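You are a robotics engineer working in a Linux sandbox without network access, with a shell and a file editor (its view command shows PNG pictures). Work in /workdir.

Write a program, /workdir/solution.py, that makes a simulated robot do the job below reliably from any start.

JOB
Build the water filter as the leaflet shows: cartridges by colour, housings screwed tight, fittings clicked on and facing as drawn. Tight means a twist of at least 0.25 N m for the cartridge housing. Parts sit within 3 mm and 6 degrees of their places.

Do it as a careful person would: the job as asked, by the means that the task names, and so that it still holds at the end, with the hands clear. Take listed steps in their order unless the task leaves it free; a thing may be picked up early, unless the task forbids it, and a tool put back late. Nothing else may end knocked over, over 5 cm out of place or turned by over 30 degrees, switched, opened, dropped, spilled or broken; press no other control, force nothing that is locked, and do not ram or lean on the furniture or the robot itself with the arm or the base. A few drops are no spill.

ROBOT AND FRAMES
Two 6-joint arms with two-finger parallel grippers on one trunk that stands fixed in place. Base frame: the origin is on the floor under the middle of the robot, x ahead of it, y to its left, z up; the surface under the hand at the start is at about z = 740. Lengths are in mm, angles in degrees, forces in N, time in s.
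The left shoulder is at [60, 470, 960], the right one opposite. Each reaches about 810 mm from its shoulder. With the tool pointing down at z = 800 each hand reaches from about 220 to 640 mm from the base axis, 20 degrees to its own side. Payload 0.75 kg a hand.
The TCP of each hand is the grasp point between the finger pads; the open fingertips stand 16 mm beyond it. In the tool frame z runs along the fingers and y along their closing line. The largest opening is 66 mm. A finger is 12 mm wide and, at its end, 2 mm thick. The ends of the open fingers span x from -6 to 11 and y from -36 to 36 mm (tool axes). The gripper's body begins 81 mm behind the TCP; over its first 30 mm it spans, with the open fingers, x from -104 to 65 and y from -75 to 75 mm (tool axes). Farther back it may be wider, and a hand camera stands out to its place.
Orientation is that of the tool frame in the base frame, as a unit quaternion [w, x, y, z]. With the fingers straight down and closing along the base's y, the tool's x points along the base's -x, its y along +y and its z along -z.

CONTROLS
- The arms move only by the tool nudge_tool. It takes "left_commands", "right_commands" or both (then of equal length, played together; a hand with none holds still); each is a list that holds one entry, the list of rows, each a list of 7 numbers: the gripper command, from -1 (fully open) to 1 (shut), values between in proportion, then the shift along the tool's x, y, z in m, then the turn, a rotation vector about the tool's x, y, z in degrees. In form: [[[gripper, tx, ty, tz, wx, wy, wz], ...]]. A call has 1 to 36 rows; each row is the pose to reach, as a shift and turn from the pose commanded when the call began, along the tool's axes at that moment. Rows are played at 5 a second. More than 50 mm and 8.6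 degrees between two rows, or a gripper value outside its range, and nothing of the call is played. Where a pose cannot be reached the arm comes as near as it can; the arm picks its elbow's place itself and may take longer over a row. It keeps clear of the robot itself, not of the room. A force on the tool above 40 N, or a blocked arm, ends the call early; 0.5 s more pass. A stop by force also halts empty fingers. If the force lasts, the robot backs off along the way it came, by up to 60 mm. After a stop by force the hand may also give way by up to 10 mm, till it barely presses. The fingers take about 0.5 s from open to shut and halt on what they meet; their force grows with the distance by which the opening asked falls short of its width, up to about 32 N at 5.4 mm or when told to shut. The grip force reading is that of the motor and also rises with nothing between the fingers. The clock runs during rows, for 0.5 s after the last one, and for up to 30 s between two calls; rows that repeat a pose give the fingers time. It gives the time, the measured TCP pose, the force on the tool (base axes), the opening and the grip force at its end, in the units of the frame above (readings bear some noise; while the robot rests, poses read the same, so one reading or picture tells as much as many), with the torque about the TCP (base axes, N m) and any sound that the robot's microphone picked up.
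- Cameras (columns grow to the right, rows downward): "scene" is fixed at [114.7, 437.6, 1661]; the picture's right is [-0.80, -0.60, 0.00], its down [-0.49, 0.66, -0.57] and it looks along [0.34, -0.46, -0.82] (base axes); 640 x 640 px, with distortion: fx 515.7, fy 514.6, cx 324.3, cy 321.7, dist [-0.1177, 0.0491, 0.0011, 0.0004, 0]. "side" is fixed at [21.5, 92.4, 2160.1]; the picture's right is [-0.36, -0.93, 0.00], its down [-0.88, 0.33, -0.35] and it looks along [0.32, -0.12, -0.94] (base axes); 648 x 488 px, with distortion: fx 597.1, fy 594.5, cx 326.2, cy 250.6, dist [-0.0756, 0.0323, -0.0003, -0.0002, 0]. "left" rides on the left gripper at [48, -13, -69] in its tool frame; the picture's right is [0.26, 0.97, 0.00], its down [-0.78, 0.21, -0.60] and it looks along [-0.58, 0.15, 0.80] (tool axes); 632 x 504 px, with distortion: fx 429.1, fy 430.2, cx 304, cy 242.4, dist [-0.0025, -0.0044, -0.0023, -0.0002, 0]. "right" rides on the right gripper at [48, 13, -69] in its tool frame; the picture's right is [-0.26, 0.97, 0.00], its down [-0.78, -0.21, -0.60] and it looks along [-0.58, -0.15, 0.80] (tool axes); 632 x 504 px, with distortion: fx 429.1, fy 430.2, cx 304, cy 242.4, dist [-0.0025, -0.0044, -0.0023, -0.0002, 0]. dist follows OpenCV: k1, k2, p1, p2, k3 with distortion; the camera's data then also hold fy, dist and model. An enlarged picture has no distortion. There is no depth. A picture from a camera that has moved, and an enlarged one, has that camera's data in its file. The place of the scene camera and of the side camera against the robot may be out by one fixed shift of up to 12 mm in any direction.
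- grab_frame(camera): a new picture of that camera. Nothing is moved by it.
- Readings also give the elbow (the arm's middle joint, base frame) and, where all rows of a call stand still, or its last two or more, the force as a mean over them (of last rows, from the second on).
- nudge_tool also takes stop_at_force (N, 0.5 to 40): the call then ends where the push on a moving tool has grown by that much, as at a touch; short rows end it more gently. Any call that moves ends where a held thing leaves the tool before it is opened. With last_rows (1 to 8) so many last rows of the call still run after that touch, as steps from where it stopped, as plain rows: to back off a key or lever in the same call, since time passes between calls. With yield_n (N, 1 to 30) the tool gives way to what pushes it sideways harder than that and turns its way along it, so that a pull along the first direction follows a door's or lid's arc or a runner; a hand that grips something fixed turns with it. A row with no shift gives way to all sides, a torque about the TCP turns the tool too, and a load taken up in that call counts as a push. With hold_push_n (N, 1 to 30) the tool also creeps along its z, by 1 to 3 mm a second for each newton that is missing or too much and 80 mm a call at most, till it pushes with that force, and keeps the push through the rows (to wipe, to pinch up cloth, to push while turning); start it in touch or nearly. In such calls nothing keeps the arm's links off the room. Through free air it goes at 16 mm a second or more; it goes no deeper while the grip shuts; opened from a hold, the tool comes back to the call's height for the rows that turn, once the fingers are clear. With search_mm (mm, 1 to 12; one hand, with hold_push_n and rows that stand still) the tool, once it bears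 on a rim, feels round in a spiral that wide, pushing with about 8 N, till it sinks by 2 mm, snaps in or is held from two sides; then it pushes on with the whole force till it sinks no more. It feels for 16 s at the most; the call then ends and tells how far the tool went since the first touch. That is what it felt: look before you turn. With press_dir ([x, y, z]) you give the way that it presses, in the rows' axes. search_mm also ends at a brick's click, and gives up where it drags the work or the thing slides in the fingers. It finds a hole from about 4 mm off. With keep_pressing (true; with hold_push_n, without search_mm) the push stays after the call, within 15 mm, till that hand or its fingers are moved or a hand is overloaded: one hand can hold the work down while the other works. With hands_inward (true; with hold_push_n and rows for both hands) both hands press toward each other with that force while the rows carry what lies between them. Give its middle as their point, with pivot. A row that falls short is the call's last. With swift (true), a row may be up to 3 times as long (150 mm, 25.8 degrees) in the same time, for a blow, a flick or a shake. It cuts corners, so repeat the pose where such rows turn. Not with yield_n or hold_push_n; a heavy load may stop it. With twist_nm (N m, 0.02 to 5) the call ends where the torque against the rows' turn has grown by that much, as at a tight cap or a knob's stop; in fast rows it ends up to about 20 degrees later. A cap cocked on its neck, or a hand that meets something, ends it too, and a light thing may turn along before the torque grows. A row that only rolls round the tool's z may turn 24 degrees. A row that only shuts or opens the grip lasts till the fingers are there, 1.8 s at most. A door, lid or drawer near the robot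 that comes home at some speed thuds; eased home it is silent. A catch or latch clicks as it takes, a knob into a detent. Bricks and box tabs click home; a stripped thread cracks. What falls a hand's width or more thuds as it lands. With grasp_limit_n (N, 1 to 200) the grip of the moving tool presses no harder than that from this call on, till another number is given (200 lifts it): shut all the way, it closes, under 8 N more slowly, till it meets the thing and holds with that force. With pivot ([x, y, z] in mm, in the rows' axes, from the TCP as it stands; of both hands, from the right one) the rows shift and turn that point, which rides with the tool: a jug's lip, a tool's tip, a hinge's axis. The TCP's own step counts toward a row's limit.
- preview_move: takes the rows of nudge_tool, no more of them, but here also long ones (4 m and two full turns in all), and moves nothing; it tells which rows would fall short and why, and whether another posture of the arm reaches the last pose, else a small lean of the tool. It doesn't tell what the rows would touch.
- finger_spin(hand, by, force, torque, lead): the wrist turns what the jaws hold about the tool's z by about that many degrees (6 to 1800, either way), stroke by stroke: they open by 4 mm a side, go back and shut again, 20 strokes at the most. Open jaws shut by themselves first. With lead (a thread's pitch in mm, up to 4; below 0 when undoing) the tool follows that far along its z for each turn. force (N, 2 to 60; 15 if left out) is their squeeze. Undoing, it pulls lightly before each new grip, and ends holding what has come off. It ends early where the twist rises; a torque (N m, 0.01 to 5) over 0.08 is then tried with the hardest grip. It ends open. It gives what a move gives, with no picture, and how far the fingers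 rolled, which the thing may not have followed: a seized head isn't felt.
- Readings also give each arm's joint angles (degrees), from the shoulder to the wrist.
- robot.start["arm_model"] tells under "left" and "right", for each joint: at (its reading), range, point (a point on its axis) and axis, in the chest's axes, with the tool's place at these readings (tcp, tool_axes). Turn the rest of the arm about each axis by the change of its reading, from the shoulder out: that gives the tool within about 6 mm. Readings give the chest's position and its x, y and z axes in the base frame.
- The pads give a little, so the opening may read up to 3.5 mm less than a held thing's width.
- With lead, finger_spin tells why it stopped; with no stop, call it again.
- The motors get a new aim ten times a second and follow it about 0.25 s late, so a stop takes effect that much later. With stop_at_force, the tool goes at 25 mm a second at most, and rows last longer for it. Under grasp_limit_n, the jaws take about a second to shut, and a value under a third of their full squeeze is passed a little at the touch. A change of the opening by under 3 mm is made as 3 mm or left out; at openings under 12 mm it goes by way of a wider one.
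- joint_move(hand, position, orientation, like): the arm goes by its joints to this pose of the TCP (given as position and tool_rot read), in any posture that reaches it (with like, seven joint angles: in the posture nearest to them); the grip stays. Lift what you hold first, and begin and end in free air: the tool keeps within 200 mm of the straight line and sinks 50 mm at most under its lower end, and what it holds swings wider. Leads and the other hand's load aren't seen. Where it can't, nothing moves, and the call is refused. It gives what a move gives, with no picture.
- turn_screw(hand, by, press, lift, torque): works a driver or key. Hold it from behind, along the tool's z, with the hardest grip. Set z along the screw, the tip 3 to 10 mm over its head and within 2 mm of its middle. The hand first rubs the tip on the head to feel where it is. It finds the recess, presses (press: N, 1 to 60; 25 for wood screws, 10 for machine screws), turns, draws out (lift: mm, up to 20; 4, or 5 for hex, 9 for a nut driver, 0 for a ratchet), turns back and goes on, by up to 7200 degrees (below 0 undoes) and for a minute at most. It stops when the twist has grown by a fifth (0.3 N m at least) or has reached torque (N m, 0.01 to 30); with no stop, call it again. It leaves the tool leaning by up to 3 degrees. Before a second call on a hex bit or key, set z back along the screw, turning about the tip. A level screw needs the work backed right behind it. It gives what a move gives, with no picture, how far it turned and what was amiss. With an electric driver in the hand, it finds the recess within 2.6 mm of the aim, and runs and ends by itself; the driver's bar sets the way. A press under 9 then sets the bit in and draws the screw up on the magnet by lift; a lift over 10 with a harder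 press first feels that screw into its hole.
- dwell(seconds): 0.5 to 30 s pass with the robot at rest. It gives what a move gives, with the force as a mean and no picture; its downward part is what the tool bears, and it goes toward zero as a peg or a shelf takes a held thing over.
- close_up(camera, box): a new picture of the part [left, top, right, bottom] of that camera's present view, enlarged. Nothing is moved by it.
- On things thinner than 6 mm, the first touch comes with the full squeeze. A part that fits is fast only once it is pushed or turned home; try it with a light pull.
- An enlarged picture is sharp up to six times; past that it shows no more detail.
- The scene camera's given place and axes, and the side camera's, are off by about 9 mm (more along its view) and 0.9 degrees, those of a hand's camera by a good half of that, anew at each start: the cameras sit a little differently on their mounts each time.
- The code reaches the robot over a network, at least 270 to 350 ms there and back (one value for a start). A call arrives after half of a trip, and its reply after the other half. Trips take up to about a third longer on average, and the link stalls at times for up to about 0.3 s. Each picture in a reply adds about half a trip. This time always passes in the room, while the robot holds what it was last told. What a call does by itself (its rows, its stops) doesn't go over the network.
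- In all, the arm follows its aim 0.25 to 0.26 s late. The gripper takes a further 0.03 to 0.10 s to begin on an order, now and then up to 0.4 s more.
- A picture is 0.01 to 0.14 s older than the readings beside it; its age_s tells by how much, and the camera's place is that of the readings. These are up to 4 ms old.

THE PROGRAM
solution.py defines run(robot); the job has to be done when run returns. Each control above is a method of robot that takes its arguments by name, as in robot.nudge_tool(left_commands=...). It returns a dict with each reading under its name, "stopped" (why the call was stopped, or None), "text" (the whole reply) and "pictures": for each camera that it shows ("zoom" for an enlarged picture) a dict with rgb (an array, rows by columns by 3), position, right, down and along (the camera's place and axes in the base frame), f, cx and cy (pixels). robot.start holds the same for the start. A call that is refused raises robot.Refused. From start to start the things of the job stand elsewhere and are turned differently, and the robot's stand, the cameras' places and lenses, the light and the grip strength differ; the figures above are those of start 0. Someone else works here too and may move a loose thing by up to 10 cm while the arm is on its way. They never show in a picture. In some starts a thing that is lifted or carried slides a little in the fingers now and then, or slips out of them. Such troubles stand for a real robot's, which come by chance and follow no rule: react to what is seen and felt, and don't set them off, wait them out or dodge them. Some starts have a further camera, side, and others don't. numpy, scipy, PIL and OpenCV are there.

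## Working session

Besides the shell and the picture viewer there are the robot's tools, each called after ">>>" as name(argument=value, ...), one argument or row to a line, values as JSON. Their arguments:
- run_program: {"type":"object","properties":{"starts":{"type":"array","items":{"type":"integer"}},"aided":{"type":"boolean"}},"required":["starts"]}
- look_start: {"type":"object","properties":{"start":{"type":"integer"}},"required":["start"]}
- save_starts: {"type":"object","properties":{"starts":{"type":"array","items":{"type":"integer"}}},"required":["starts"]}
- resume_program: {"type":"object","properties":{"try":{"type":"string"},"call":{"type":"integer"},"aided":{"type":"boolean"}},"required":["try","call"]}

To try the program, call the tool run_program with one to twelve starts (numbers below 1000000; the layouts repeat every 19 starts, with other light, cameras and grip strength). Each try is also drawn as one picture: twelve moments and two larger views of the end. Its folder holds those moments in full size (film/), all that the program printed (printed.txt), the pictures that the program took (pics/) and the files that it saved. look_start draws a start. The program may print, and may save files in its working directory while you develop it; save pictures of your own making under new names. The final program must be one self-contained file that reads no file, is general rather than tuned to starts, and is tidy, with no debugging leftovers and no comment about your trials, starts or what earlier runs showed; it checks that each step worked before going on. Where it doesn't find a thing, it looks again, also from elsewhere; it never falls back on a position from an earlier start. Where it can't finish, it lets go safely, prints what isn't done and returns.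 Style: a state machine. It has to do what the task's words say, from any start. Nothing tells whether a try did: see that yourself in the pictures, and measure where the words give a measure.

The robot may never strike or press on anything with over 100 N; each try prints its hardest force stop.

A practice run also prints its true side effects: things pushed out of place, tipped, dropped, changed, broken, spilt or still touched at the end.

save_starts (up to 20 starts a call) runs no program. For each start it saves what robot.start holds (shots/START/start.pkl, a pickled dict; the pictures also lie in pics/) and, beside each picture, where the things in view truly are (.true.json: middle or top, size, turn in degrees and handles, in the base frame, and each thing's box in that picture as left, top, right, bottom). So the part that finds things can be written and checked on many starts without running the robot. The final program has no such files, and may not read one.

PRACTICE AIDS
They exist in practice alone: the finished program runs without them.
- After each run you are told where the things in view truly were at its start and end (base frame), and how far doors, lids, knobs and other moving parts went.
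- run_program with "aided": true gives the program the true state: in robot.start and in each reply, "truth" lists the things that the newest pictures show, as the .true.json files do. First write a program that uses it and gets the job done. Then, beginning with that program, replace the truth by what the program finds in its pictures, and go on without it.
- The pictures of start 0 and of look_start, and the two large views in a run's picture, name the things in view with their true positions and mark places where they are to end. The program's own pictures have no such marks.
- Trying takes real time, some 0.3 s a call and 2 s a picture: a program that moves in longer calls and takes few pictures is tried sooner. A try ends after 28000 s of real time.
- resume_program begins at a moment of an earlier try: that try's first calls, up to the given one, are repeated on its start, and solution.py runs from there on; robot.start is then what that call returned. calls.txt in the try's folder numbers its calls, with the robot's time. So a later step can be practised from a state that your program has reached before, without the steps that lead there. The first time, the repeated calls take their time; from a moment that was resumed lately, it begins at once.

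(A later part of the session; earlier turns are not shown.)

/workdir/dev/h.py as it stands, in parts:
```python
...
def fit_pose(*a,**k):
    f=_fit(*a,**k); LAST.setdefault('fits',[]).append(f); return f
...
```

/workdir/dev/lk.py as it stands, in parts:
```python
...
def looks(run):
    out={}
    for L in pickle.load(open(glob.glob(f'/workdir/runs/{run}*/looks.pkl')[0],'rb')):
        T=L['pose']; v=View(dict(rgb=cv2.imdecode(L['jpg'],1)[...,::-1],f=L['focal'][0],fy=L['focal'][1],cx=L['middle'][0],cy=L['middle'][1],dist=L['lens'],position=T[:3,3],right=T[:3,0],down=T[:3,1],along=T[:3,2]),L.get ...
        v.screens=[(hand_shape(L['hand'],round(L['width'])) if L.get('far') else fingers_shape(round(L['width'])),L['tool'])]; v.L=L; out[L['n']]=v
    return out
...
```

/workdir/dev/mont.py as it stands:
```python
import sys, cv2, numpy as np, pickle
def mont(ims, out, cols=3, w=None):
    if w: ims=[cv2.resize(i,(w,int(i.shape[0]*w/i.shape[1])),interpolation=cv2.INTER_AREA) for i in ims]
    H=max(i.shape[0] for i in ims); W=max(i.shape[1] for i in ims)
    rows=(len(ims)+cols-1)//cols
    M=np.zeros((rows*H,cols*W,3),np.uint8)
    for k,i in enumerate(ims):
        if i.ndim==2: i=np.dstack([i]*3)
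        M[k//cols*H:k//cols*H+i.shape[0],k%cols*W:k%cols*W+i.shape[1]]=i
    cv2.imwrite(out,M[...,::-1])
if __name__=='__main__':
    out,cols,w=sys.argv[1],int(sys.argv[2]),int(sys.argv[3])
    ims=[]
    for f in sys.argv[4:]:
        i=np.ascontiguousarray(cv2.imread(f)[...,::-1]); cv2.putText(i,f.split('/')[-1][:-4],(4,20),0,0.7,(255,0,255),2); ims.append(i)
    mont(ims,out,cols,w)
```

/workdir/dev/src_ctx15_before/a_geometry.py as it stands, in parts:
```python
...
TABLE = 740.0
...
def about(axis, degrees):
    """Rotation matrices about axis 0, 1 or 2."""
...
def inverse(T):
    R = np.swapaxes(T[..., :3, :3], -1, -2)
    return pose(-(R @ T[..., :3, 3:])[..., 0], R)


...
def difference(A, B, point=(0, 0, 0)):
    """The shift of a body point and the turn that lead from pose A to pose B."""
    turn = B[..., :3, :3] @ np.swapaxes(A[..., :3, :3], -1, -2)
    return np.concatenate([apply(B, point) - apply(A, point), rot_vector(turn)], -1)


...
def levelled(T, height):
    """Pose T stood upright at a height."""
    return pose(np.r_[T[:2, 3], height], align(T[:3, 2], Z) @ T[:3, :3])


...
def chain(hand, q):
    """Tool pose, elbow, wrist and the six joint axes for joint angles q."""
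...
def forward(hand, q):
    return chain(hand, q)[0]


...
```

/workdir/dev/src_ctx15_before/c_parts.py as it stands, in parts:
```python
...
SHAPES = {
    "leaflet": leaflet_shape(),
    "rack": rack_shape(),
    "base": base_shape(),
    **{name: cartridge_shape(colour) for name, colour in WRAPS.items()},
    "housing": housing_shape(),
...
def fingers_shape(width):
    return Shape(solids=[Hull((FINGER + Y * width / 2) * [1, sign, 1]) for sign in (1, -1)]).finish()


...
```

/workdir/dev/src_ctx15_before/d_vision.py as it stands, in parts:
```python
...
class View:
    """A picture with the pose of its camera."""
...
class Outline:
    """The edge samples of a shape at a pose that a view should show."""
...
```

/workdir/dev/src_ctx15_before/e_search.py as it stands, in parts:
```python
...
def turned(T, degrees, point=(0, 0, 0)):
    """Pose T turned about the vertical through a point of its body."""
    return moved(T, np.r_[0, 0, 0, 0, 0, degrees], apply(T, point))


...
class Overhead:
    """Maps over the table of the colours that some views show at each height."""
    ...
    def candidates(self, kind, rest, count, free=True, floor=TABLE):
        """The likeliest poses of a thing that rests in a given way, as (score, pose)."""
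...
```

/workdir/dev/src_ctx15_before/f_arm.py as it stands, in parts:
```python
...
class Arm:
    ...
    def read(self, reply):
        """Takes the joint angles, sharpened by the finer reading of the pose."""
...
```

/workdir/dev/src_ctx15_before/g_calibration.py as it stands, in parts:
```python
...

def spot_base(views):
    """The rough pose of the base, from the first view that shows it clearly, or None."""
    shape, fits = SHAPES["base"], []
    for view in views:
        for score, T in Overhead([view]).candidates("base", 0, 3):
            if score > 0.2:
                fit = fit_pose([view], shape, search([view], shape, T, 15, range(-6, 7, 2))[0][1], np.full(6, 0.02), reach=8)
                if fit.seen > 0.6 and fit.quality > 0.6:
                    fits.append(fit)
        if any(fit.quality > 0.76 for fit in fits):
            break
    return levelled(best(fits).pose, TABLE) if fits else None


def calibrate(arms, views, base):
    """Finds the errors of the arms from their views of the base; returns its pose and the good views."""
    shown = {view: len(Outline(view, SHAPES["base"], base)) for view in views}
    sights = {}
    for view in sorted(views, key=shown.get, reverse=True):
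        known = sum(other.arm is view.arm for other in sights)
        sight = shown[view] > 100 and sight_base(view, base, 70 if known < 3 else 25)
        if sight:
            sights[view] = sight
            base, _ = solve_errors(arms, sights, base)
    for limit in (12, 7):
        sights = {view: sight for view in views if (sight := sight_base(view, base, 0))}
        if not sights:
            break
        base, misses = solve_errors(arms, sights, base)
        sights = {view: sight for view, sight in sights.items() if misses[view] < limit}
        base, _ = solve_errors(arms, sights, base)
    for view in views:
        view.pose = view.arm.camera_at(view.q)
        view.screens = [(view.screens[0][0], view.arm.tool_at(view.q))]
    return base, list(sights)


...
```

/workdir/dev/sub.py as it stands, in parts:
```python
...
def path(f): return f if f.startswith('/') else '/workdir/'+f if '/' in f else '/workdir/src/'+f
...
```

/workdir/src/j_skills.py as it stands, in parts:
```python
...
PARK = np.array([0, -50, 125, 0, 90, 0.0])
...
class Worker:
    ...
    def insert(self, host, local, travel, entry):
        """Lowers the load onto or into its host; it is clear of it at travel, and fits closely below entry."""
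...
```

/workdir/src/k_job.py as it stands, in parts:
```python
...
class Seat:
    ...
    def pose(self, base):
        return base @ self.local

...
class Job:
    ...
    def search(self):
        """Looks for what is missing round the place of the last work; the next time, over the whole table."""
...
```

View /workdir/v/a.png

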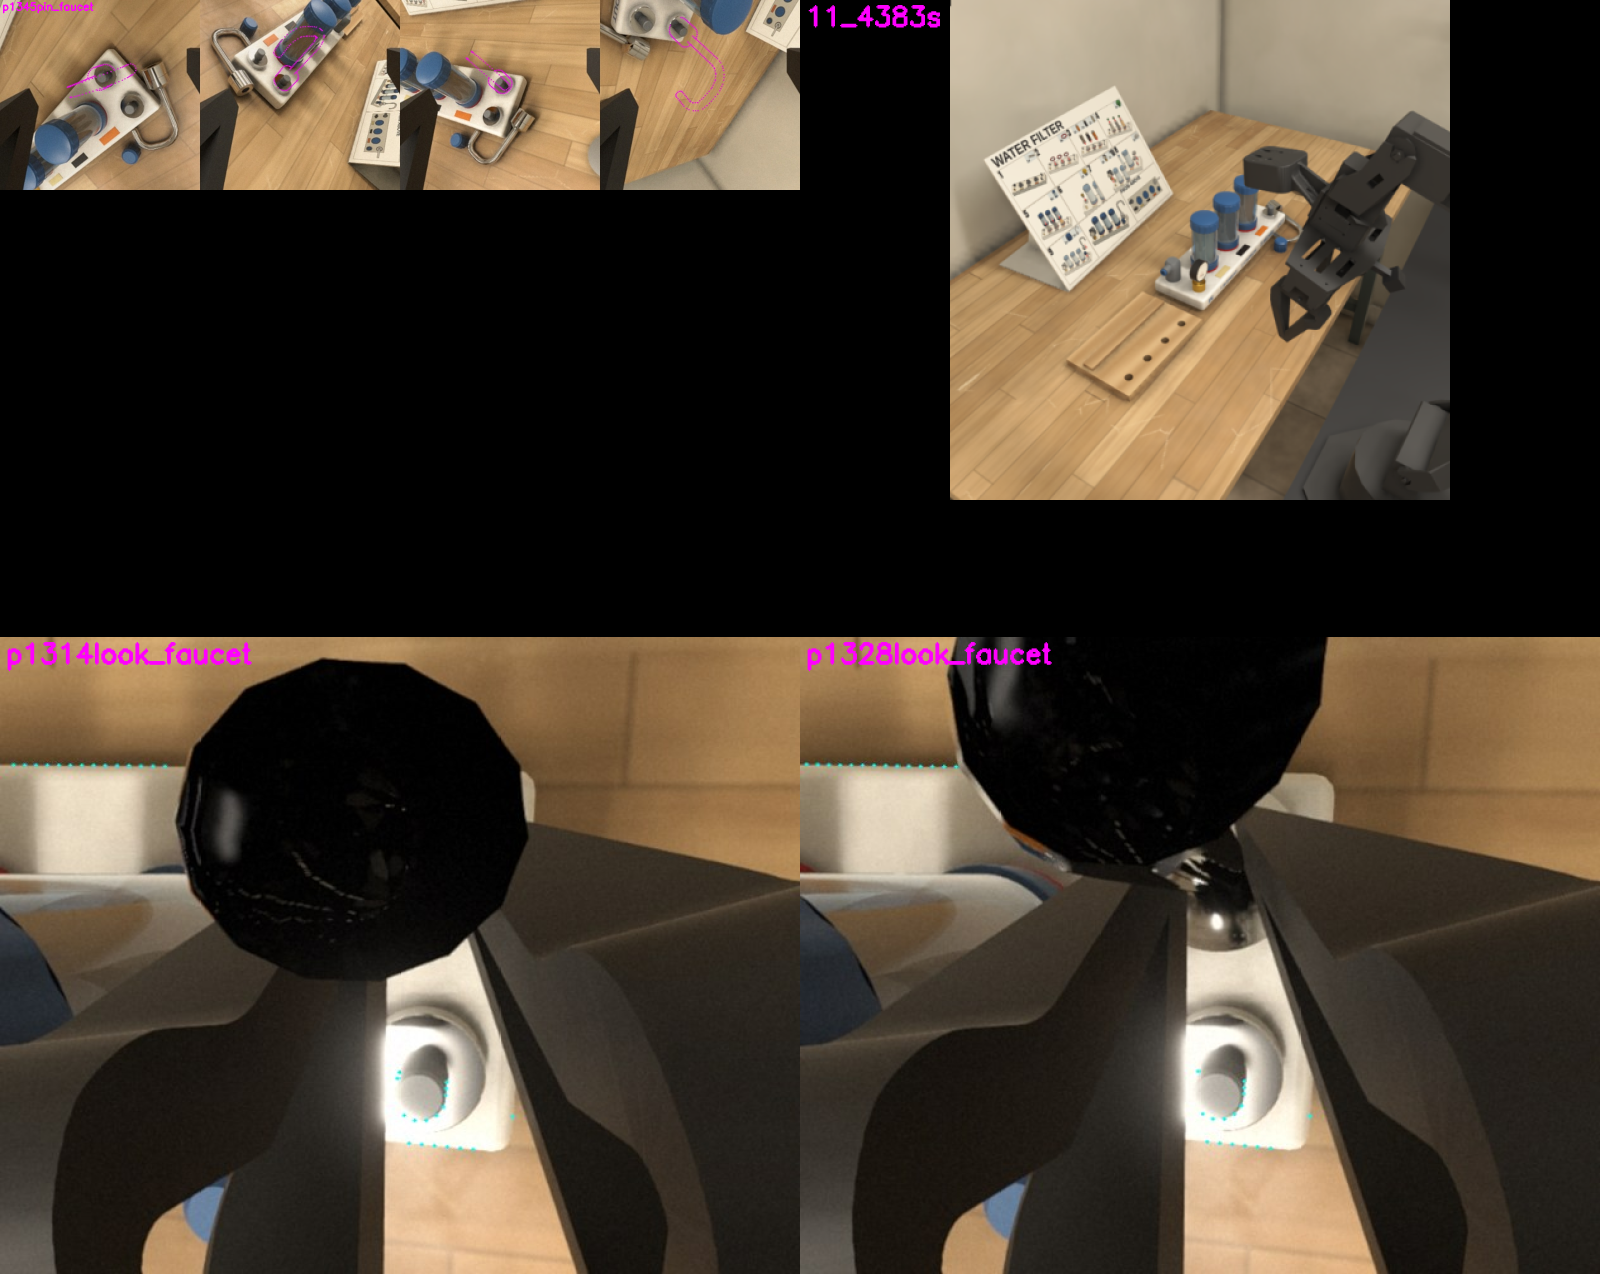

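View /workdir/runs/059_start117/film.png

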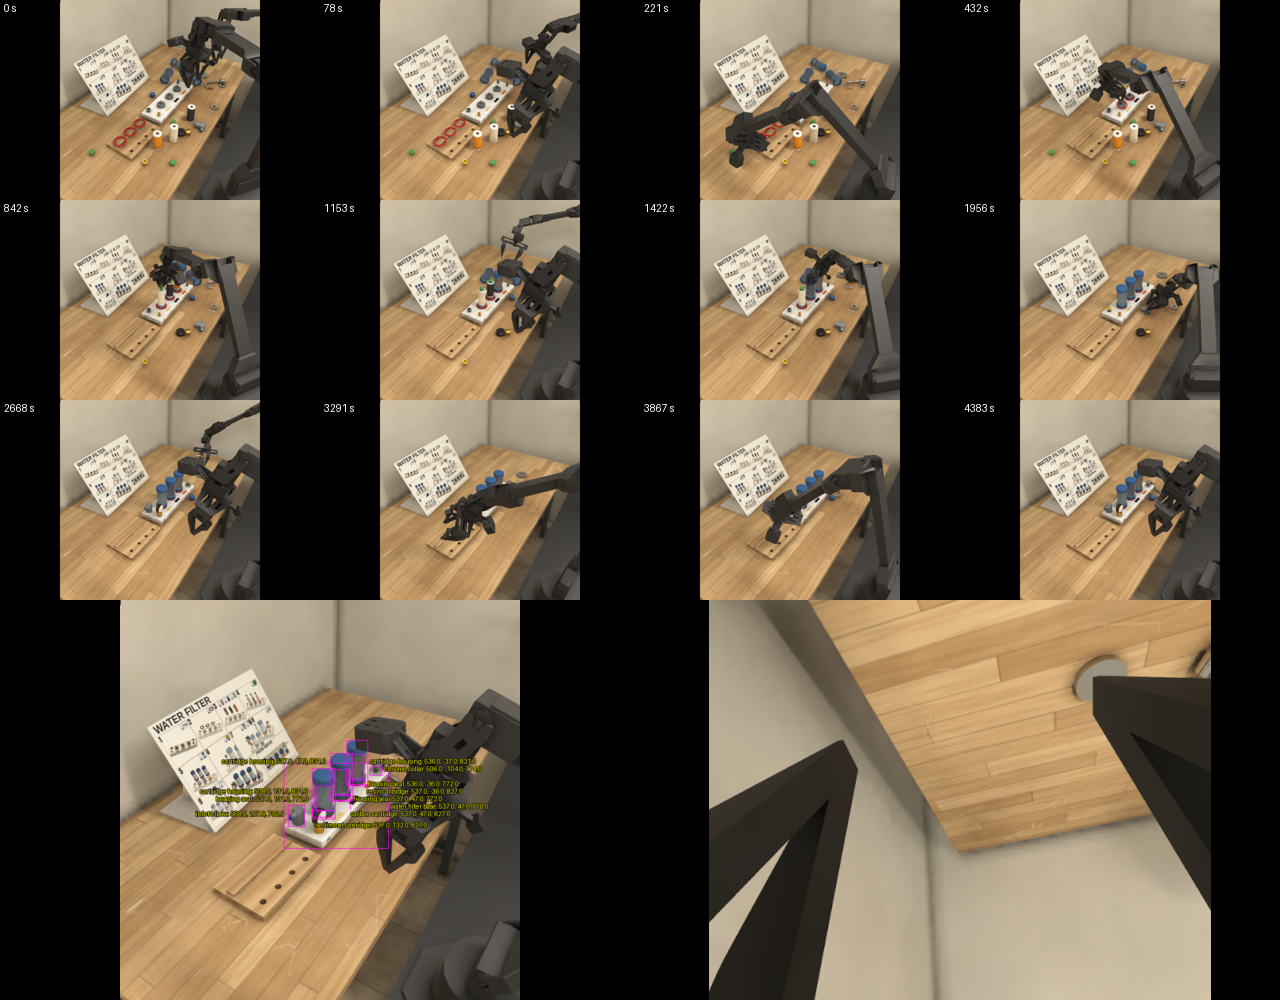

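```bash
cd /workdir; cp -r src dev/src_ctx16_before
ls runs | awk -F_ '{print $1}' | uniq -c | tail -22 | tr '\n' ' '; ls runs/055_start100 | head -20 | tr '\n' ' '; ls runs/055_start100/pics | head -12 | tr '\n' ' '; cat runs/059_start116/pics/006_left.json | head -c 700; echo; cat dev/core.py; cat dev/par.sh; df -h . | tail -1; cat src/h_world.py
```

```text
      4 038       1 039       1 040       4 041       4 042       4 043       4 044      10 045       4 046       1 047       1 048       6 049       6 050       8 051       8 052       8 053      11 054       8 055       7 056       1 057       4 058       8 059 calls.txt film film.png pics printed.txt solution.py 000_left.json 000_left.png 000_right.json 000_right.png 000_scene.json 000_scene.png 000_side.json 000_side.png 006_left.json 006_left.png 008_left.json 008_left.png {"position": [528.7, 444.9, 1146.9], "right": [0.9373, -0.3077, -0.1637], "down": [-0.333, -0.9293, -0.1598], "along": [-0.103, 0.2043, -0.9735], "f": 429.1, "cx": 304.0, "cy": 242.4, "fy": 430.2, "dist": [-0.0025, -0.0044, -0.0023, -0.0002, 0], "model": "radial", "age_s": 0.097}
import sys,glob,pickle,time,os
sys.path.insert(0,'/workdir/dev')
for _f in sorted(glob.glob('/workdir/src/*.py')): exec(compile(open(_f).read(),_f,'exec'))
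from mont import mont
np.set_printoptions(precision=2,suppress=True,linewidth=200)
def draw(v,items,im=None,others=(),col=(255,0,255),r=1):
    im=v.rgb.copy() if im is None else im
    for sh,T in items:
        for u in Outline(v,sh,T,others).pixels: cv2.circle(im,(int(u[0]*16),int(u[1]*16)),int(16*r),col,-1,cv2.LINE_AA,4)
    return im
def readpose(r,h):
    w,x,y,z=r[h+'_tool_rot']; return pose(r[h+'_position'],Rotation.from_quat([x,y,z,w]).as_matrix())
def readq(r,h):
    q=np.delete(np.array(r[h+'_joint angles'],float),2); W=np.array([20,20,20,12,12,12.])
    J=jacobian(h,q)*W[:,None]; e=difference(forward(h,q),readpose(r,h))*W
    return q+np.linalg.solve(J.T@J+np.eye(6)*30**2,J.T@e)
#!/bin/bash
# par.sh script.py a b c .. : splits the arguments over two processes
cd /workdir/dev; export OMP_NUM_THREADS=1 OPENBLAS_NUM_THREADS=1; s=$1; shift; n=$(( ($#+1)/2 ))
python3 $s ${@:1:$n} > /tmp/a 2>&1 & python3 $s ${@:$((n+1))} > /tmp/b 2>&1; wait; cat /tmp/a /tmp/b
/dev/vda        252G   18G   64G  22% /


# ---------------------------------------------------------------- what is where

KIT = ["base", "leaflet", "rack", "seal", "housing", "plug", "cap", "gauge", "strainer", "resin", "carbon",
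       "sediment", "elbow", "faucet", "stand", "collar"]
FIXTURES = {"base", "leaflet", "rack", "stand"}
FLOORS = {"seal": (0, 24), "faucet": (0, 7)}
STANDING = np.array([0.01, 0.01, 2, 8, 8, 0.01])
PINNED = np.array([0.5, 0.5, 0.3, 0.15, 0.15, 0.01])
LYING = np.array([0.01, 0.01, 0.1, 0.03, 0.03, 0.01])


def judge(views, kind, T, others, reach=0.0, turns=(0,)):
    """Fits a resting thing in the views that show it best; its quality is the mean of their own fits.
    One view does not tell the height and the tilt of the faucet's thin tube."""
    shape = SHAPES[kind]
    stiffness = STANDING if (len(views) == 1 if kind == "faucet" else abs(T[2, 2]) > 0.99) else LYING
    centre = apply(T, shape.centre)
    views = [view for view in views if view.inside(view.pixels(centre), -shape.size * view.scale(centre) / 2)]
    outlines = [Outline(view, shape, T, others) for view in views]
    worth = [len(o) ** 2 / o.whole * np.sqrt(o.view.scale(centre)) for o in outlines]
    views = [views[i] for i in np.argsort(worth)[::-1][:4] if worth[i] > 0.3 * max(worth)]
    if views and reach:
        T = search(views, shape, T, reach, (0,) if kind in ROUND and abs(T[2, 2]) > 0.99 else turns, others, 1)[0][1]
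    fit = fit_pose(views, shape, T, stiffness, others, reach=6, rounds=5)
    if fit.quality > 0.15:
        fit = fit_pose(views, shape, fit.pose, stiffness, others, anchor=T, rounds=4)
        fits = [fit_pose([view], shape, fit.pose, np.full(6, 0.3), others, reach=3, rounds=3) for view in views]
        fit.seen = sum(own.seen for own in fits)
        fit.quality = sum(own.quality * own.seen for own in fits) / (fit.seen + 0.1)
    return fit


def credit(kind, fit):
    """The quality of a fit, but less for a round thing that would not come to rest like that by itself."""
    tilts = angle(np.array([fit.pose, *RESTS[kind]])[:, :3, 2], Z)
    return fit.quality - 0.01 * min(*abs(tilts[1:] - tilts[0]), 15) * (kind in ROUND)


def tipped(views, kind, T, others, tilt, floor, rolls=()):
    """The best fit of a thing that is tipped or rolled from a pose, because one side of it rests on something."""
    shape = SHAPES[kind]
    poses = [moved(T, np.r_[0, 0, 0, axis * tilt], apply(T, shape.centre)) for axis in round_z(*range(0, 360, 60))]
    poses += [T @ pose(R=about(2, roll)) for roll in rolls]
    return best(judge(views, kind, shape.lowered(P, floor), others, tilt / 2) for P in poses)


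def rocked(views, kind, fit, others):
    """A poor fit of a lying thing tried again with the thing tipped a little."""
    if fit.pose[2, 2] > 0.9 or not 0.35 < fit.quality < 0.75:
        return fit
    other = tipped(views, kind, fit.pose, others, 9, TABLE)
    return other if credit(kind, other) > credit(kind, fit) + 0.03 else fit


def resting_near(views, kind, point, others):
    """The best fit of a thing that rests in any way near a point of a level top."""
    return best(judge(views, kind, shifted(rest, point), others, 25, range(0, 360, 10)) for rest in RESTS[kind])


def colouring(views, shape, T, others):
    """How well a shape at a pose has its colours."""
    marks = np.concatenate([view.shows(shape, T, others) for view in views])
    return marks.sum() / (len(marks) + 1)


def facing(views, shape, place, others):
    """The fit of a thing that stands on a pin, where it may have turned any way and may lean a little."""
    poses = place @ pose(R=about(2, np.arange(0, 360, 5))) @ np.array([np.eye(4), LEANING])[:, None]
    scores = np.array([[search(views, shape, T, 2.5, (0,), others, 1)[0][0] for T in row] for row in poses])
    peaks = scores * (scores >= np.roll(scores, 1, 1)) * (scores >= np.roll(scores, -1, 1))
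    fits = []
    for T in poses.reshape(-1, 4, 4)[np.argsort(-peaks, None)[:6]]:
        T = fit_pose(views, shape, T, PINNED, others, reach=6, pivot=Z * 7).pose
        own = [fit_pose([view], shape, T, PINNED, others, reach=3, rounds=5, pivot=Z * 7) for view in views]
        sure = np.array([fit.quality ** 2 / (np.linalg.inv(fit.information + np.diag(PINNED))[5, 5] + 0.3) for fit in own])
        turn = sure @ [difference(T, fit.pose)[5] for fit in own] / (sure.sum() + 1e-6)
        seen = sum(fit.seen for fit in own)
        fits.append(Fit(turned(T, turn), sum(fit.quality * fit.seen for fit in own) / (seen + 0.1), seen))
    return max(fits, key=lambda fit: (fit.quality - 0.35) * fit.seen / len(views)
               + 0.3 * colouring(views, shape, fit.pose, others))


class Thing:
    """A thing of the kit; it has no pose while it is lost or held, and a seat once it is mounted."""

    def __init__(self, kind):
        self.kind, self.shape = kind, SHAPES[kind]
        self.pose = self.seat = None
        self.travel = 0.0

    @property
    def centre(self):
        return apply(self.pose, self.shape.centre)


class World:
    """The things on the table, as far as they are known, and the tool poses at which the present step has snagged."""

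    def __init__(self):
        self.things = [Thing(kind) for kind in KIT for _ in range(COUNTS.get(kind, 1))]
        self.base = self.things[0]
        self.inland, self.snags = None, []

    @property
    def surveyed(self):
        return self.inland is not None

    def of(self, kind):
        return [thing for thing in self.things if thing.kind == kind]

    def known(self, *but):
        return [thing for thing in self.things if thing.pose is not None and thing not in but]

    def loose(self, *but):
        return [thing for thing in self.known(*but) if not thing.seat and thing.kind not in FIXTURES]

    def missing(self):
        return {thing for thing in self.things if thing.pose is None}

    def others(self, *but):
        return [(thing.shape, thing.pose) for thing in self.known(*but)]

    def move_base(self, T):
        self.base.pose = levelled(T, TABLE)
        for thing in self.known():
            if thing.seat:
                thing.pose = thing.seat.pose(self.base.pose)

    def overlaps(self, shape, T):
        points = apply(T, shape.marks[::3, :3])
        return any((other.distance(apply(inverse(P), points)) < -1).mean() > 0.12 for other, P in self.others()
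                   if norm(apply(P, other.centre) - apply(T, shape.centre)) < other.size + shape.size)

    def covers(self, thing):
        """The loose things that lie on a thing."""
        points = apply(thing.pose, thing.shape.cloud)
        return [other for other in self.loose(thing) if other.centre[2] > thing.centre[2] - 6
                and other.shape.hides(apply(inverse(other.pose), points),
                                      apply(inverse(other.pose), thing.centre + Z * 1e5), 0).any()]

    def locate_base(self, views):
        """Follows the base if it has been pushed."""
        fit = judge(views, "base", self.base.pose, self.others(self.base), 12, range(-4, 5, 2))
        if fit.seen > 0.3:
            base = fit.pose if fit.quality > 0.5 else spot_base(views)
            if base is not None and norm(difference(self.base.pose, base) * [1, 1, 0, 0, 0, 3]) > 1.5:
                self.move_base(base)

    def locate_stand(self, views):
        """Follows the faucet's stand likewise; if it is not near its place, it is lost."""
        stand = self.of("stand")[0]
        if stand.pose is not None:
            fit = judge(views, "stand", stand.pose, self.others(stand), 15)
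            if fit.seen > 0.7:
                stand.pose = levelled(fit.pose, TABLE) if fit.quality > 0.4 else None

    def review(self, views):
        """Brings all things up to date; one that is not in its place is lost."""
        self.locate_base(views)
        self.locate_stand(views)
        for thing in self.loose():
            fit = judge(views, thing.kind, thing.pose, self.others(thing))
            if fit.seen > 0.7:
                thing.pose = fit.pose if fit.quality > 0.45 else None

    def find(self, views, anywhere=False, least=0.48):
        """Looks over the table for things that have no pose; with anywhere, also on the base and the rack."""
        overhead = Overhead(views)
        if not self.surveyed:
            self.inland = overhead.table(self.base.pose[:3, 3])
        explained = set(self.of("rack") + [self.base] * anywhere)
        for kind in KIT * 2:
            wanted = [thing for thing in self.of(kind) if thing.pose is None]
            if wanted:
                for thing in set(self.known()) - explained:
                    overhead.explain(thing.shape, thing.pose)
                    explained.add(thing)
                for fit in self.sightings(overhead, kind, len(wanted), anywhere):
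                    if wanted and fit.quality > least and not self.overlaps(SHAPES[kind], fit.pose):
                        thing = wanted.pop()
                        thing.pose = rocked(views, kind, fit, self.others()).pose
                        if kind == "faucet" and thing.pose[2, 2] > 0.9:
                            thing.travel = STAND_PIN

    def sightings(self, overhead, kind, count, anywhere):
        """Fits of a kind of thing at its likeliest places, best first."""
        free = PLACES[..., 0] > self.base.pose[0, 3] + 100 if kind == "leaflet" else self.inland > 20
        floors = [(TABLE + height, free) for height in FLOORS.get(kind, (0,))]
        for host, height in ((self.base, DECK), (self.of("rack")[0], 16)):
            if anywhere and kind not in FIXTURES and host.pose is not None:
                level = np.dstack([PLACES, np.full(free.shape, TABLE + 8)])
                floors.append((TABLE + height, host.shape.distance(apply(inverse(host.pose), level)) < 0))
        rests = [1, 2] if kind == "faucet" else range(len(RESTS[kind]))
        reach, more = 18 if kind in ("faucet", "stand") else 5, 9 if kind == "faucet" else 5
        guesses = [guess for rest in rests for floor, where in floors
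                   for guess in overhead.candidates(kind, rest, more + count, where, floor)]
        guesses = [(score, T) for score, T in guesses if score > 0.15 and not self.overlaps(SHAPES[kind], T)]
        guesses.sort(key=lambda guess: -guess[0])
        stand = self.of("stand")[0].pose
        if kind == "faucet" and stand is not None:
            guesses[1:1] = [(0.5, stand @ ON_STAND @ pose(R=about(2, turn)) @ LEANING) for turn in range(0, 360, 20)]
        fits = [(score, judge(overhead.views, kind, T, self.others(), reach, range(-15, 16, 5)))
                for score, T in guesses[:5 * more] if score > 0.4 * guesses[0][0]]
        for tilt, rolls in ((22, () if kind in ROUND else (-80, 80)), (48, ())):
            if anywhere and kind not in FIXTURES and sum(fit.quality > 0.7 for _, fit in fits) < count:
                raised = [(*guess, floor) for rest in rests for floor, where in floors
                          for guess in overhead.candidates(kind, rest, 1 + count, where, floor + SHAPES[kind].size / 3)]
                leaning = [(score, tipped(overhead.views, kind, T, self.others(), tilt, floor, rolls))
                           for score, T, floor in sorted(raised, key=lambda guess: -guess[0])[:3 + count] if score > 0.15]
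                fits += [(score, fit) for score, fit in leaning if fit.quality > 0.62 and fit.seen > 1]
        fits.sort(key=lambda pair: -credit(kind, pair[1]) - 0.3 * pair[0] - 0.08 * (pair[1].pose[2, 2] > 0.99))
        return [fit for _, fit in fits]


class Terrain:
    """Height maps of the things and the robot's deck, widened by four margins; beside the table may be walls."""

    def __init__(self, world, *but, more=()):
        height = np.full(np.multiply(PLACES.shape[:2], 2), 0 if world.surveyed else 130, np.float32)
        for shape, T in [*world.others(*but), *more]:
            points = apply(T, shape.cloud)
            rows, columns = cells(np.array([points.min(0) - 2, points.max(0) + 4]), 2)
            patch = height[slice(*rows), slice(*columns)]
            if patch.size:
                places = (np.moveaxis(np.indices(patch.shape), 0, -1) + [rows[0], columns[0]]) * CELL / 2 + CORNER
                places = np.c_[places.reshape(-1, 2), np.full(patch.size, TABLE)]
                into = inverse(T)
                top = shape.crossing(apply(into, places), apply(into, places.mean(0) + Z * 1e5), 0) * 1e5
                np.maximum(patch, top.reshape(patch.shape), out=patch, casting="unsafe")
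        along = world.inland[60:120].any(0) if world.surveyed else abs(PLACES[0, :, 1]) < 640
        beside = cv2.dilate(np.uint8(along)[None], np.ones((1, 19)))[0] == 0
        beside[[0, -1]] = True
        height[np.repeat(PLACES[:, 0, 0] < 188, 2)] = 110
        height[:, np.repeat(beside, 2)] = 900
        self.maps = TABLE + np.array([cv2.dilate(height, cv2.getStructuringElement(cv2.MORPH_ELLIPSE, (size, size)))
                                      for size in (3, 5, 11, 21)])
        self.room = cv2.distanceTransform(np.uint8(height == 0), cv2.DIST_L2, 5) * CELL / 2
        self.snags = world.snags

    def gap(self, points, margin):
        """How far points are above the map of a margin."""
        return points[..., 2] - self.maps[(margin, *cells(points, 2))]
```

```bash
cd /workdir; cat > dev/t71.py <<'E'
from core import *
import json
def truth(n):
    for f in glob.glob(f'/workdir/shots/{n%19}/pics/*.true.json'):
        for t in json.load(open(f))['things']:
            if t['name']=='water filter base': return pose([*t['centre'][:2],TABLE],about(2,t['yaw']))
MOUNT={}
for h,s in (('left',1),('right',-1)):
    R=np.array([[.26*s,.97,0],[-.78,.21*s,-.6],[-.58,.15*s,.8]]).T; u,_,v=np.linalg.svd(R); MOUNT[h]=pose([48,-13*s,-69],u@v)
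def load(run,first=0,count=16):
    fs=sorted((f for f in glob.glob(f'/workdir/runs/{run}/pics/*.png') if ('left' in f[-10:] or 'right' in f[-10:])),key=lambda f:int(os.path.basename(f).split('_')[0]))
    def view(f,wood=None):
        d=json.load(open(f[:-3]+'json')); d['rgb']=cv2.imread(f)[...,::-1]; v=View(d,wood); h='left' if 'left' in f[-10:] else 'right'
        v.screens=[(fingers_shape(66),v.pose@inverse(MOUNT[h]))]; v.hand=h; return v
    wood={v.hand:v.wood for v in map(view,fs[:2])}
    return [view(f,wood['left' if 'left' in f[-10:] else 'right']) for f in fs[2+first:2+first+count]]
if __name__=='__main__':
  for run in sys.argv[1:]:
    n=int(run.split('start')[1].split('_')[0]); views=load(run); t0=time.time(); B=spot_base(views); T=truth(n)
    print(run,n%19,None if B is None else difference(T,B)[[0,1,5]].round(),f'{time.time()-t0:.0f}s',globals().get('NOTE',''),flush=True)
E
cd dev; ./par.sh t71.py 059_start116 059_start117 059_start115 059_start120 053_start82 056_start108
```

```text
059_start116 2 None 11s 
059_start117 3 [ -7. -13.   4.] 3s 
059_start115 1 [15. 10. -0.] 7s 
059_start120 6 [ 4.  1. -1.] 8s 
053_start82 6 [-1. -2. -1.] 7s 
056_start108 13 [14. 11.  1.] 3s 
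```

```bash
cd /workdir; cat dev/sub.py; python3 - <<'E'
import sys; sys.path.insert(0,'dev')
from sub import sub
s=open('src/g_calibration.py').read()
a=s.index('def spot_base'); b=s.index('def calibrate(')
s=s[:a]+'''def spot_base(views):
    """The rough pose of the base, or None. One view may show only half of it, and it looks much the same
    both ways round, so all views have a say."""
    shape = SHAPES["base"]

    def glimpse(view, T, reach):
        return fit_pose([view], shape, search([view], shape, T, reach, range(-6, 7, 2))[0][1], np.full(6, 0.02), reach=8)

    def weight(fit):
        return max(fit.quality - 0.55, 0) * fit.seen

    guesses = [(score, view, T) for view in views for score, T in Overhead([view]).candidates("base", 0, 3)]
    fits = [glimpse(view, T, 15) for _, view, T in sorted(guesses, key=lambda guess: -guess[0])[:16]]
    places = [levelled(turned(fit.pose, turn), TABLE) for fit in sorted(fits, key=weight)[-3:] for turn in (0, 180)]
    groups = [[glimpse(view, T, 45) for view in views if len(Outline(view, shape, T)) > 120] for T in places]
    globals()['NOTE']=[(difference(places[-2],T)[[0,1,5]].round().tolist(),round(sum(map(weight,g)),2),len(g)) for T,g in zip(places,groups)]
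    group = max(groups, key=lambda group: sum(map(weight, group)))
    return levelled(max(group, key=weight).pose, TABLE) if sum(map(weight, group)) > 0.15 else None


'''+s[b:]
open('src/g_calibration.py','w').write(s)
E
cd dev; ./par.sh t71.py 059_start116 059_start117 059_start115 059_start120 053_start82 056_start108 | sed 's/np.float64//g;s/\.0,/,/g;s/\.0\]/]/g'
```

```text
import os
def path(f): return f if f.startswith('/') else '/workdir/'+f if '/' in f else '/workdir/src/'+f
def sub(f,a,b,n=1):
    f=path(f); s=open(f).read(); assert a in s,(f,a); assert n!=1 or s.count(a)==1,(f,a,s.count(a)); open(f,'w').write(s.replace(a,b))
def between(f,a,b,new):
    f=path(f); s=open(f).read(); assert s.count(a)==1,(a,s.count(a)); i=s.index(a); j=s.index(b,i+1) if b else len(s); open(f,'w').write(s[:i]+new+s[j:])
059_start116 2 [-13.   6.   1.] 8s 
059_start117 3 [-4.  1.  4.] 9s 
059_start115 1 [-5. 33.  2.] 9s 
059_start120 6 [ 1.  4. -1.] 9s 
053_start82 6 [ 1. -4. -1.] 10s 
056_start108 13 [14. 11.  1.] 12s 
```

```bash
cd /workdir/dev; sed -i "s/globals().get('NOTE','')/fmt(spot_base.__globals__.get('NOTE',[]))/; s/^if __name__/def fmt(N):\n    if not N: return ''\n    k=int(np.argmax([n[1] for n in N])); W=N[k]; wrong=[n[1] for n in N if norm(np.array(n[0][:2])-W[0][:2])>50 or abs(wrap(n[0][2]-W[0][2]))>20]; return f'best {W[1]:.2f} of {W[2]} wrong {max(wrong):.2f}'\nif __name__/" t71.py; runs=$(ls ../runs | grep -E "^(045|046|049|05[0-69])" | while read r; do [ $(ls ../runs/$r/pics/*_{left,right}.png 2>/dev/null | wc -l) -gt 30 ] && echo $r; done); echo $runs | wc -w; (./par.sh t71.py $runs > /tmp/t71.txt 2>&1 &); cat ../src/i_planner.py
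```

```text
84


# ---------------------------------------------------------------- planning

BACK = 45.0
BULGES = np.array([[-104, 0, -120], [68, 0, -85], [0, 76, -85], [0, -76, -85]])


# Where a thing may be gripped: point, closing lines, width, depth on the pads, cost.
SITES = {
    **{name: [((0, 0, 73), [Y], 36, 6, 0), ((0, 0, 46), [Y], 36, 6, 0.6)] for name in STATIONS},
    "housing": [((0, 0, 100), [Y], 55, 6, 0), ((0, 0, 58), [Y], 50.5, 6, 0.3), ((0, 0, 58), [Y], 50.5, 12, 0.9),
                ((0, 0, 8), [Y], 55.4, 8, 0.7)],
    "seal": [((0, 24.8, 2.3), [Y], 6, 10.5, 0), ((0, 24.8, 2.3), [Y], 6, 13.5, 1.5)],
    "plug": [((0, 0, 15.5), [Y], 22.8, 12.5, 0), ((0, 0, 17), [Y], 22.8, 13, 0.5), ((0, 0, 12.5), [Y], 22.8, 12.5, 1)],
    "strainer": [((0, 0, 18), [Y], 19.6, 12.5, 0), ((0, 0, 19.5), [Y], 19.6, 13, 0.5), ((0, 0, 15.5), [Y], 19.6, 12.5, 1)],
    "cap": [((0, 0, 14), [Y], 29, 9, 0), ((0, 0, 19), [Y], 29, 13, 0.8)],
    "collar": [((0, 0, 5.5), [Y], 35.6, 12.5, 0), ((0, 0, 7), [Y], 35.6, 13, 0.5)],
    "gauge": [((0, 0, 45), [X], 42, 10.5, 0), ((0, 0, 47), [Y], 16.2, 8, 0), ((0, 0, 12), round_z(), 26, 11, 0.6),
              ((0, 0, 45), round_y(-50, -35, -18, 18, 35, 50), 42, 11.5, 0.5)],
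    "elbow": [((0, 0, 29), round_z(75, 90, 105), 31, 8, 0), ((-8, 0, 33.8), [X], 47.3, 12.5, 0.8),
              ((0, 0, 13), round_z(), 31, 10, 0.4), ((0, 0, 22), [Z], 44, 10, 0.8)],
    "faucet": [((0, 0, 40), round_z(), 10.8, 11.5, 0), ((0, 0, 52), round_z(), 10.8, 11.5, 0.5),
               ((0, 0, 80), round_z(), 10.8, 12, 0.9), ((0, 0, 17), round_z(), 32, 9, 0),
               ((33, 0, 124.8), [Z], 10.8, 12.5, 3)],
}
STOPOVER_RESTS = {"elbow": [0, 1, 2], "strainer": [0, 1, 2], "faucet": [1, 2], "seal": [0], "collar": [0]}


@lru_cache(None)
def hand_cloud(hand, opening):
    """Points on a hand, and for each the margin that it has to keep."""
    solids = hand_shape(hand, opening).solids
    points = np.vstack([solid.surface(7.0 if index < 2 else 18.0) for index, solid in enumerate(solids)])
    points = points[(points[:, 2] > -25) | (np.arange(len(points)) % 3 == 0) | (points[:, 2] < -74)]
    points = np.random.default_rng(0).permutation(points).astype(np.float32)
    return points, (points[:, 2] < -25).astype(int)


@lru_cache(None)
def grasps(kind):
    """Tool poses in the frame of a thing that the open hand can enter, with width, opening and cost."""
    shape, found = SHAPES[kind], []
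    for point, lines, width, depth, cost in SITES[kind]:
        opening = min(round(width) + (8 if kind == "seal" else 12), OPEN)
        points = hand_shape("left", opening).cloud
        points = np.vstack([points[points[:, 2] > -130] - Z * back for back in (0, 12, 25)])
        shut = fingers_shape(round(width) + 4).cloud
        margin = np.where((shut[:, 2] < -12) & (kind == "elbow"), 3.5, 0.5)
        for line, slant, flip in product(lines, range(-180, 180, 5 if kind in ROUND else 10), (0, 180)):
            R = align(Y, line) @ about(1, 180 + slant) @ about(2, flip)
            T = pose(point - R @ [TIP[0], 0, depth], R)
            if (shape.distance(apply(T, shut)) > margin).all() and shape.distance(apply(T, points)).min() > 2.5:
                found.append((T, width, opening, cost))
    return tuple(map(np.array, zip(*found)))


def clearance_cost(hand, tools, opening, terrain):
    """The cost of the hand's nearness to things at these poses; infinite where it would touch."""
    points, margins = hand_cloud(hand, opening)
    cost = np.zeros(len(tools))
    for part in (slice(0, 40), slice(40, None)):
        for index in np.array_split(np.flatnonzero(cost < np.inf), len(tools) // 600 + 1):
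            at = apply(tools[index].astype(np.float32), points[part])
            for wider, least, price in ((0, (-2.6, 0), np.inf), (0, (-2.6, 3), 6), (1, (0.5, 7), 1.2), (2, (1.5, 14), 0.4)):
                near = (terrain.gap(at, margins[part] + wider) < np.take(least, margins[part])).any(1)
                cost[index[near]] = np.maximum(cost[index[near]], price)
                index, at = index[~near], at[~near]
    return cost


def forearm_gap(hand, q, terrain):
    """How far the forearm stays above the things."""
    _, elbow, wrist, _ = chain(hand, q)
    return terrain.gap(np.linspace(wrist, elbow, 10)[1:7], 3).min(0) - 40


def posture_cost(arm, tools):
    """The cost of the arm's posture at these poses; infinite where it has none."""
    q = arm.joints(tools)
    lean = angle(tools[..., :3, 2], -Z)
    gaze = angle(tools[..., :3, :3] @ arm.mount[:3, 2], -Z)
    cost = ((lean / 50) ** 2 + (np.maximum(gaze - 60, 0) / 35) ** 2 + (tools[..., 2, 1] / 0.45) ** 2
            + (np.maximum(62 - q[..., 2], 0) / 20) ** 2
            + (np.maximum(28 - q[..., 4], 0) / 12) ** 2 + (np.maximum(12 - joint_margin(q), 0) / 8) ** 2)
    cramped = norm(apply(tools, BULGES) - SHOULDER[arm.hand]).min(-1) < 115
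    return np.where((joint_margin(q) > 1.5) & (lean < 95) & ~cramped, cost, np.inf)


def snag_cost(tools, snags):
    """The cost of poses that are like those at which things have gone wrong more than once."""
    alike = sum(np.exp(-(((tools - T)[:, :3] / [0.6, 0.6, 0.6, 70]) ** 2).sum((1, 2))) for T in snags)
    return 3 * np.maximum(alike - 1, 0)


def tool_cost(arm, tools, opening, lift, terrain):
    """The cost of working at these poses, coming along the tool and leaving upward or the other way round."""
    cost = posture_cost(arm, tools) + snag_cost(tools, terrain.snags)
    index = np.flatnonzero(cost < np.inf)
    behind = tools[index] @ pose(-Z * BACK)
    reached = np.minimum(joint_margin(arm.joints(behind)), joint_margin(arm.joints(shifted(tools[index], Z * lift))))
    cost[index[(reached < 0.5) | (forearm_gap(arm.hand, arm.joints(tools[index]), terrain) < 0)]] = np.inf
    for back in (0, BACK):
        index = np.flatnonzero(cost < np.inf)
        cost[index] += clearance_cost(arm.hand, tools[index] @ pose(-Z * back), opening, terrain)
    return cost


class Places:
    """Places for a thing, each with the poses that are as good as one another there."""

    def __init__(self, poses, travel=0.0, host=None, cost=0.0):
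        self.poses, self.travel, self.host, self.cost = np.array(poses), travel, host, cost

    def costs(self, arm, holds, openings, terrain):
        """The cost of each place, pose and hold."""
        cost = np.full((*self.poses.shape[:2], len(holds)), np.inf)
        tilts = (self.poses[0, :, None] @ holds)[..., 2, :3]
        level = ((abs(tilts[..., 1]) < 0.66) & (tilts[..., 2] < 0.1)).any(0)
        for opening in set(openings[level]):
            index = np.flatnonzero(level & (openings == opening))
            tools = self.poses[:, :, None] @ holds[index]
            cost[..., index] = tool_cost(arm, tools.reshape(-1, 4, 4), opening, self.travel + 25,
                                         terrain).reshape(tools.shape[:3])
        return cost


def equivalents(kind, T, step=10):
    """The poses that look like T: a round thing may be turned about its axis."""
    if kind not in ROUND:
        return T[None]
    if abs(T[2, 2]) > 0.9:
        return T @ pose(R=about(2, np.arange(0, 360, step)))
    across = unit(np.cross(Z, T[:3, 2]))
    return pose(T[:3, 3], np.c_[np.cross(across, T[:3, 2]), across, T[:3, 2]] @ about(2, np.arange(-40, 41, 10)))


def stopovers(world, thing, terrain, away_from=None):
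    """Places on the table, or on the stand, where a thing can wait."""
    kind, turns = thing.kind, pose(R=about(2, np.arange(0, 360, 30)))
    room = np.minimum(terrain.room[::2, ::2], world.inland - 25)
    room[(PLACES[..., 0] < 280) | (np.min([norm(PLACES - at[:2]) for at in SHOULDER.values()], 0) > 620)] = 0
    if away_from is not None:
        room[norm(PLACES - away_from[:2]) < 190] = 0
    spots = []
    while room.max() > 25 and len(spots) < 70:
        spots.append(PLACES[np.unravel_index(room.argmax(), room.shape)])
        room[norm(PLACES - spots[-1]) < 35 + 0.1 * abs(spots[-1][1])] = 0
    spots = pose(np.c_[np.reshape(spots, (-1, 2)), np.full(len(spots), TABLE)])
    found = []
    for index in STOPOVER_RESTS.get(kind, [0, 1]):
        poses = shifted(spots[:, None] @ turns @ RESTS[kind][index], Z * 3 * (kind == "seal"))
        points = apply(poses, thing.shape.cloud[::3])
        free = (terrain.room[cells(points, 2)] > 12).all(-1) & (world.inland[cells(points)] > 30).all(-1)
        if kind in ROUND and index == 0:
            poses = np.array([equivalents(kind, T, 20) for T in poses[free.all(1), 0]])
        else:
            poses = poses[free][:, None]
        if len(poses):
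            inland = world.inland[cells(apply(poses[:, 0], thing.shape.centre))]
            found.append(Places(poses, cost=0.5 * (index > 0) + np.maximum(1 - inland / 160, 0) * 2))
    stand = world.of("stand")[0]
    if kind == "faucet" and stand.pose is not None:
        found.append(Places((levelled(stand.pose, TABLE) @ ON_STAND @ turns)[:, None], STAND_PIN, stand, 1.5))
    return found


class Transfer:
    """One move of a thing: the arm, the hold, the pose it is taken at, and where it goes."""

    def __init__(self, arm, hold, width, opening, source, places, poses, cost):
        self.arm, self.hold, self.width, self.opening = arm, hold, width, opening
        self.source, self.places, self.poses, self.cost = source, places, poses, cost


def refuge(arm, world, thing, hold, width, opening):
    """The transfer that puts a held thing down where that is easiest, or None."""
    terrain, options = Terrain(world), []
    for places in stopovers(world, thing, terrain):
        for rise in (0, 8):
            raised = Places(shifted(places.poses, Z * rise), places.travel)
            cost = raised.costs(arm, hold[None], np.array([opening]), terrain).min((1, 2)) + places.cost + rise
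            options.append((cost.min(), places, raised.poses[cost.argmin()]))
    cost, places, poses = min(options, key=lambda option: option[0], default=(np.inf, None, None))
    return Transfer(arm, hold, width, opening, None, places, poses, cost) if cost < np.inf else None


def pick_cost(arms, thing, terrain):
    """The cost of taking a thing with each of its equivalent poses, each arm and each hold. A housing is
    heavy enough to swing down in fingers that hold it by one end."""
    holds, _, openings, _ = grasps(thing.kind)
    source = Places([equivalents(thing.kind, thing.pose)], thing.travel)
    lever = norm(apply(thing.pose @ holds, TIP / 2)[:, :2] - thing.centre[:2]) * (thing.kind == "housing")
    return np.stack([source.costs(arm, holds, openings, terrain)[0] for arm in arms], 1) + (lever / 27) ** 2


def plan(arms, world, thing, goal, terrain, ahead=None, away_from=None):
    """The first transfer of the cheapest chain that brings a thing to the goal, or None. Given the
    terrain that lies ahead, the thing is only brought to where it can wait for that time."""
    holds, widths, openings, own = grasps(thing.kind)

    def step(places):
        costs = [places.costs(arm, holds, openings, ahead or terrain).min(1) for arm in arms]
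        return np.stack(costs, 1) + np.reshape(places.cost, (-1, 1, 1)) + own

    first = pick_cost(arms, thing, terrain)
    if first.min() == np.inf:
        return None
    stops, onward = [goal], step(goal)
    if ahead or (first.min(0) + onward).min() > 4.5:
        stops += stopovers(world, thing, ahead or terrain, away_from)
        steps = np.concatenate([onward, *map(step, stops[1:])])
        rest = np.r_[0, np.full(len(steps) - 1, np.inf)]
        for _ in range(3):
            rest = np.minimum(rest, 3 + (steps + (steps + rest[:, None, None]).min(0)).min((1, 2)))
        rest[0] = np.inf if ahead else 0
        onward = steps + rest[:, None, None]
    total = first.min(0) + onward
    if total.min() == np.inf:
        return None
    place, hand, hold = np.unravel_index(total.argmin(), total.shape)
    places, poses = [(places, poses) for places in stops for poses in places.poses][place]
    source = equivalents(thing.kind, thing.pose)[first[:, hand, hold].argmin()]
    return Transfer(arms[hand], holds[hold], widths[hold], openings[hold], source, places, poses, total.min())
```

```bash
cd /workdir/dev; cat > t72.py <<'E'
from core import *
import json
for n in range(19):
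    d=json.load(open(f'/workdir/shots/{n}/pics/000_scene.json')); print(n,np.round(d['position']),end=' | ')
print(); print(forward('left',PARK)[:3,3],chain('left',PARK)[1:3])
for f in sorted(glob.glob('/workdir/runs/05[0-69]*/looks.pkl')):
    L=pickle.load(open(f,'rb')); far=[l for l in L if l.get('far') and l['load']]; ns={l['n'] for l in L if not l.get('far') and l['load'] and l['load'][0]=='faucet'}
    k=sum(l['n']+1 in ns for l in far); r=f.split('/')[-2]
    if k or (ns and not far): print(r,int(r.split('start')[1])%19,'far',len(far),'rejected',k,'hand',len(ns),{l['hand'] for l in far})
E
python3 t72.py
```

```text
0 [ 115.  438. 1661.] | 1 [ 709.  393. 1693.] | 2 [ 262.  802. 1498.] | 3 [ 597.  817. 1574.] | 4 [ 583.  423. 1624.] | 5 [ 663.  444. 1695.] | 6 [ 719.  446. 1634.] | 7 [ 627.  557. 1432.] | 8 [ 651.  811. 1484.] | 9 [ 851.  664. 1924.] | 10 [ 592.  668. 1387.] | 11 [ 712.  783. 1954.] | 12 [ 648.  836. 1854.] | 13 [ 772.  468. 1703.] | 14 [ 208.  775. 1478.] | 15 [ -18.  332. 1691.] | 16 [ 717.  736. 1423.] | 17 [ 198.  460. 1715.] | 18 [ 601.  752. 1406.] | 
[ 210.24  470.   1083.45] (array([-131.25,  470.  , 1198.8 ]), array([ 158.53,  470.  , 1276.44]))
050_start58 1 far 10 rejected 2 hand 2 {'right'}
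050_start59 2 far 8 rejected 7 hand 7 {'right'}
050_start60 3 far 8 rejected 1 hand 1 {'right'}
050_start68 11 far 14 rejected 6 hand 6 {'right'}
051_start70 13 far 19 rejected 7 hand 7 {'right'}
051_start72 15 far 12 rejected 2 hand 2 {'right'}
052_start73 16 far 4 rejected 1 hand 1 {'right'}
052_start75 18 far 10 rejected 1 hand 1 {'right'}
052_start78 2 far 15 rejected 4 hand 4 {'right'}
052_start80 4 far 10 rejected 1 hand 1 {'right'}
053_start81 5 far 7 rejected 1 hand 1 {'right', 'left'}
053_start82 6 far 10 rejected 2 hand 2 {'right'}
053_start83 7 far 9 rejected 2 hand 2 {'right'}
053_start84 8 far 7 rejected 4 hand 4 {'right'}
053_start85 9 far 9 rejected 5 hand 5 {'right'}
053_start87 11 far 11 rejected 5 hand 5 {'right'}
053_start88 12 far 9 rejected 3 hand 3 {'right'}
054_start89 13 far 9 rejected 2 hand 2 {'right'}
054_start91 15 far 8 rejected 4 hand 4 {'right'}
054_start93 17 far 8 rejected 2 hand 2 {'right'}
054_start94 18 far 8 rejected 2 hand 2 {'right'}
054_start98 3 far 9 rejected 1 hand 1 {'right'}
054_start99 4 far 9 rejected 3 hand 3 {'right'}
056_start109 14 far 22 rejected 20 hand 20 {'right'}
056_start110 15 far 8 rejected 4 hand 4 {'right'}
056_start111 16 far 8 rejected 2 hand 2 {'right'}
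056_start114 0 far 7 rejected 3 hand 3 {'right'}
059_start115 1 far 8 rejected 2 hand 2 {'right'}
059_start117 3 far 30 rejected 25 hand 25 {'right'}
059_start118 4 far 8 rejected 1 hand 1 {'right'}
059_start119 5 far 9 rejected 1 hand 1 {'right', 'left'}
059_start120 6 far 4 rejected 1 hand 1 {'right'}
059_start121 7 far 9 rejected 2 hand 2 {'right'}
```

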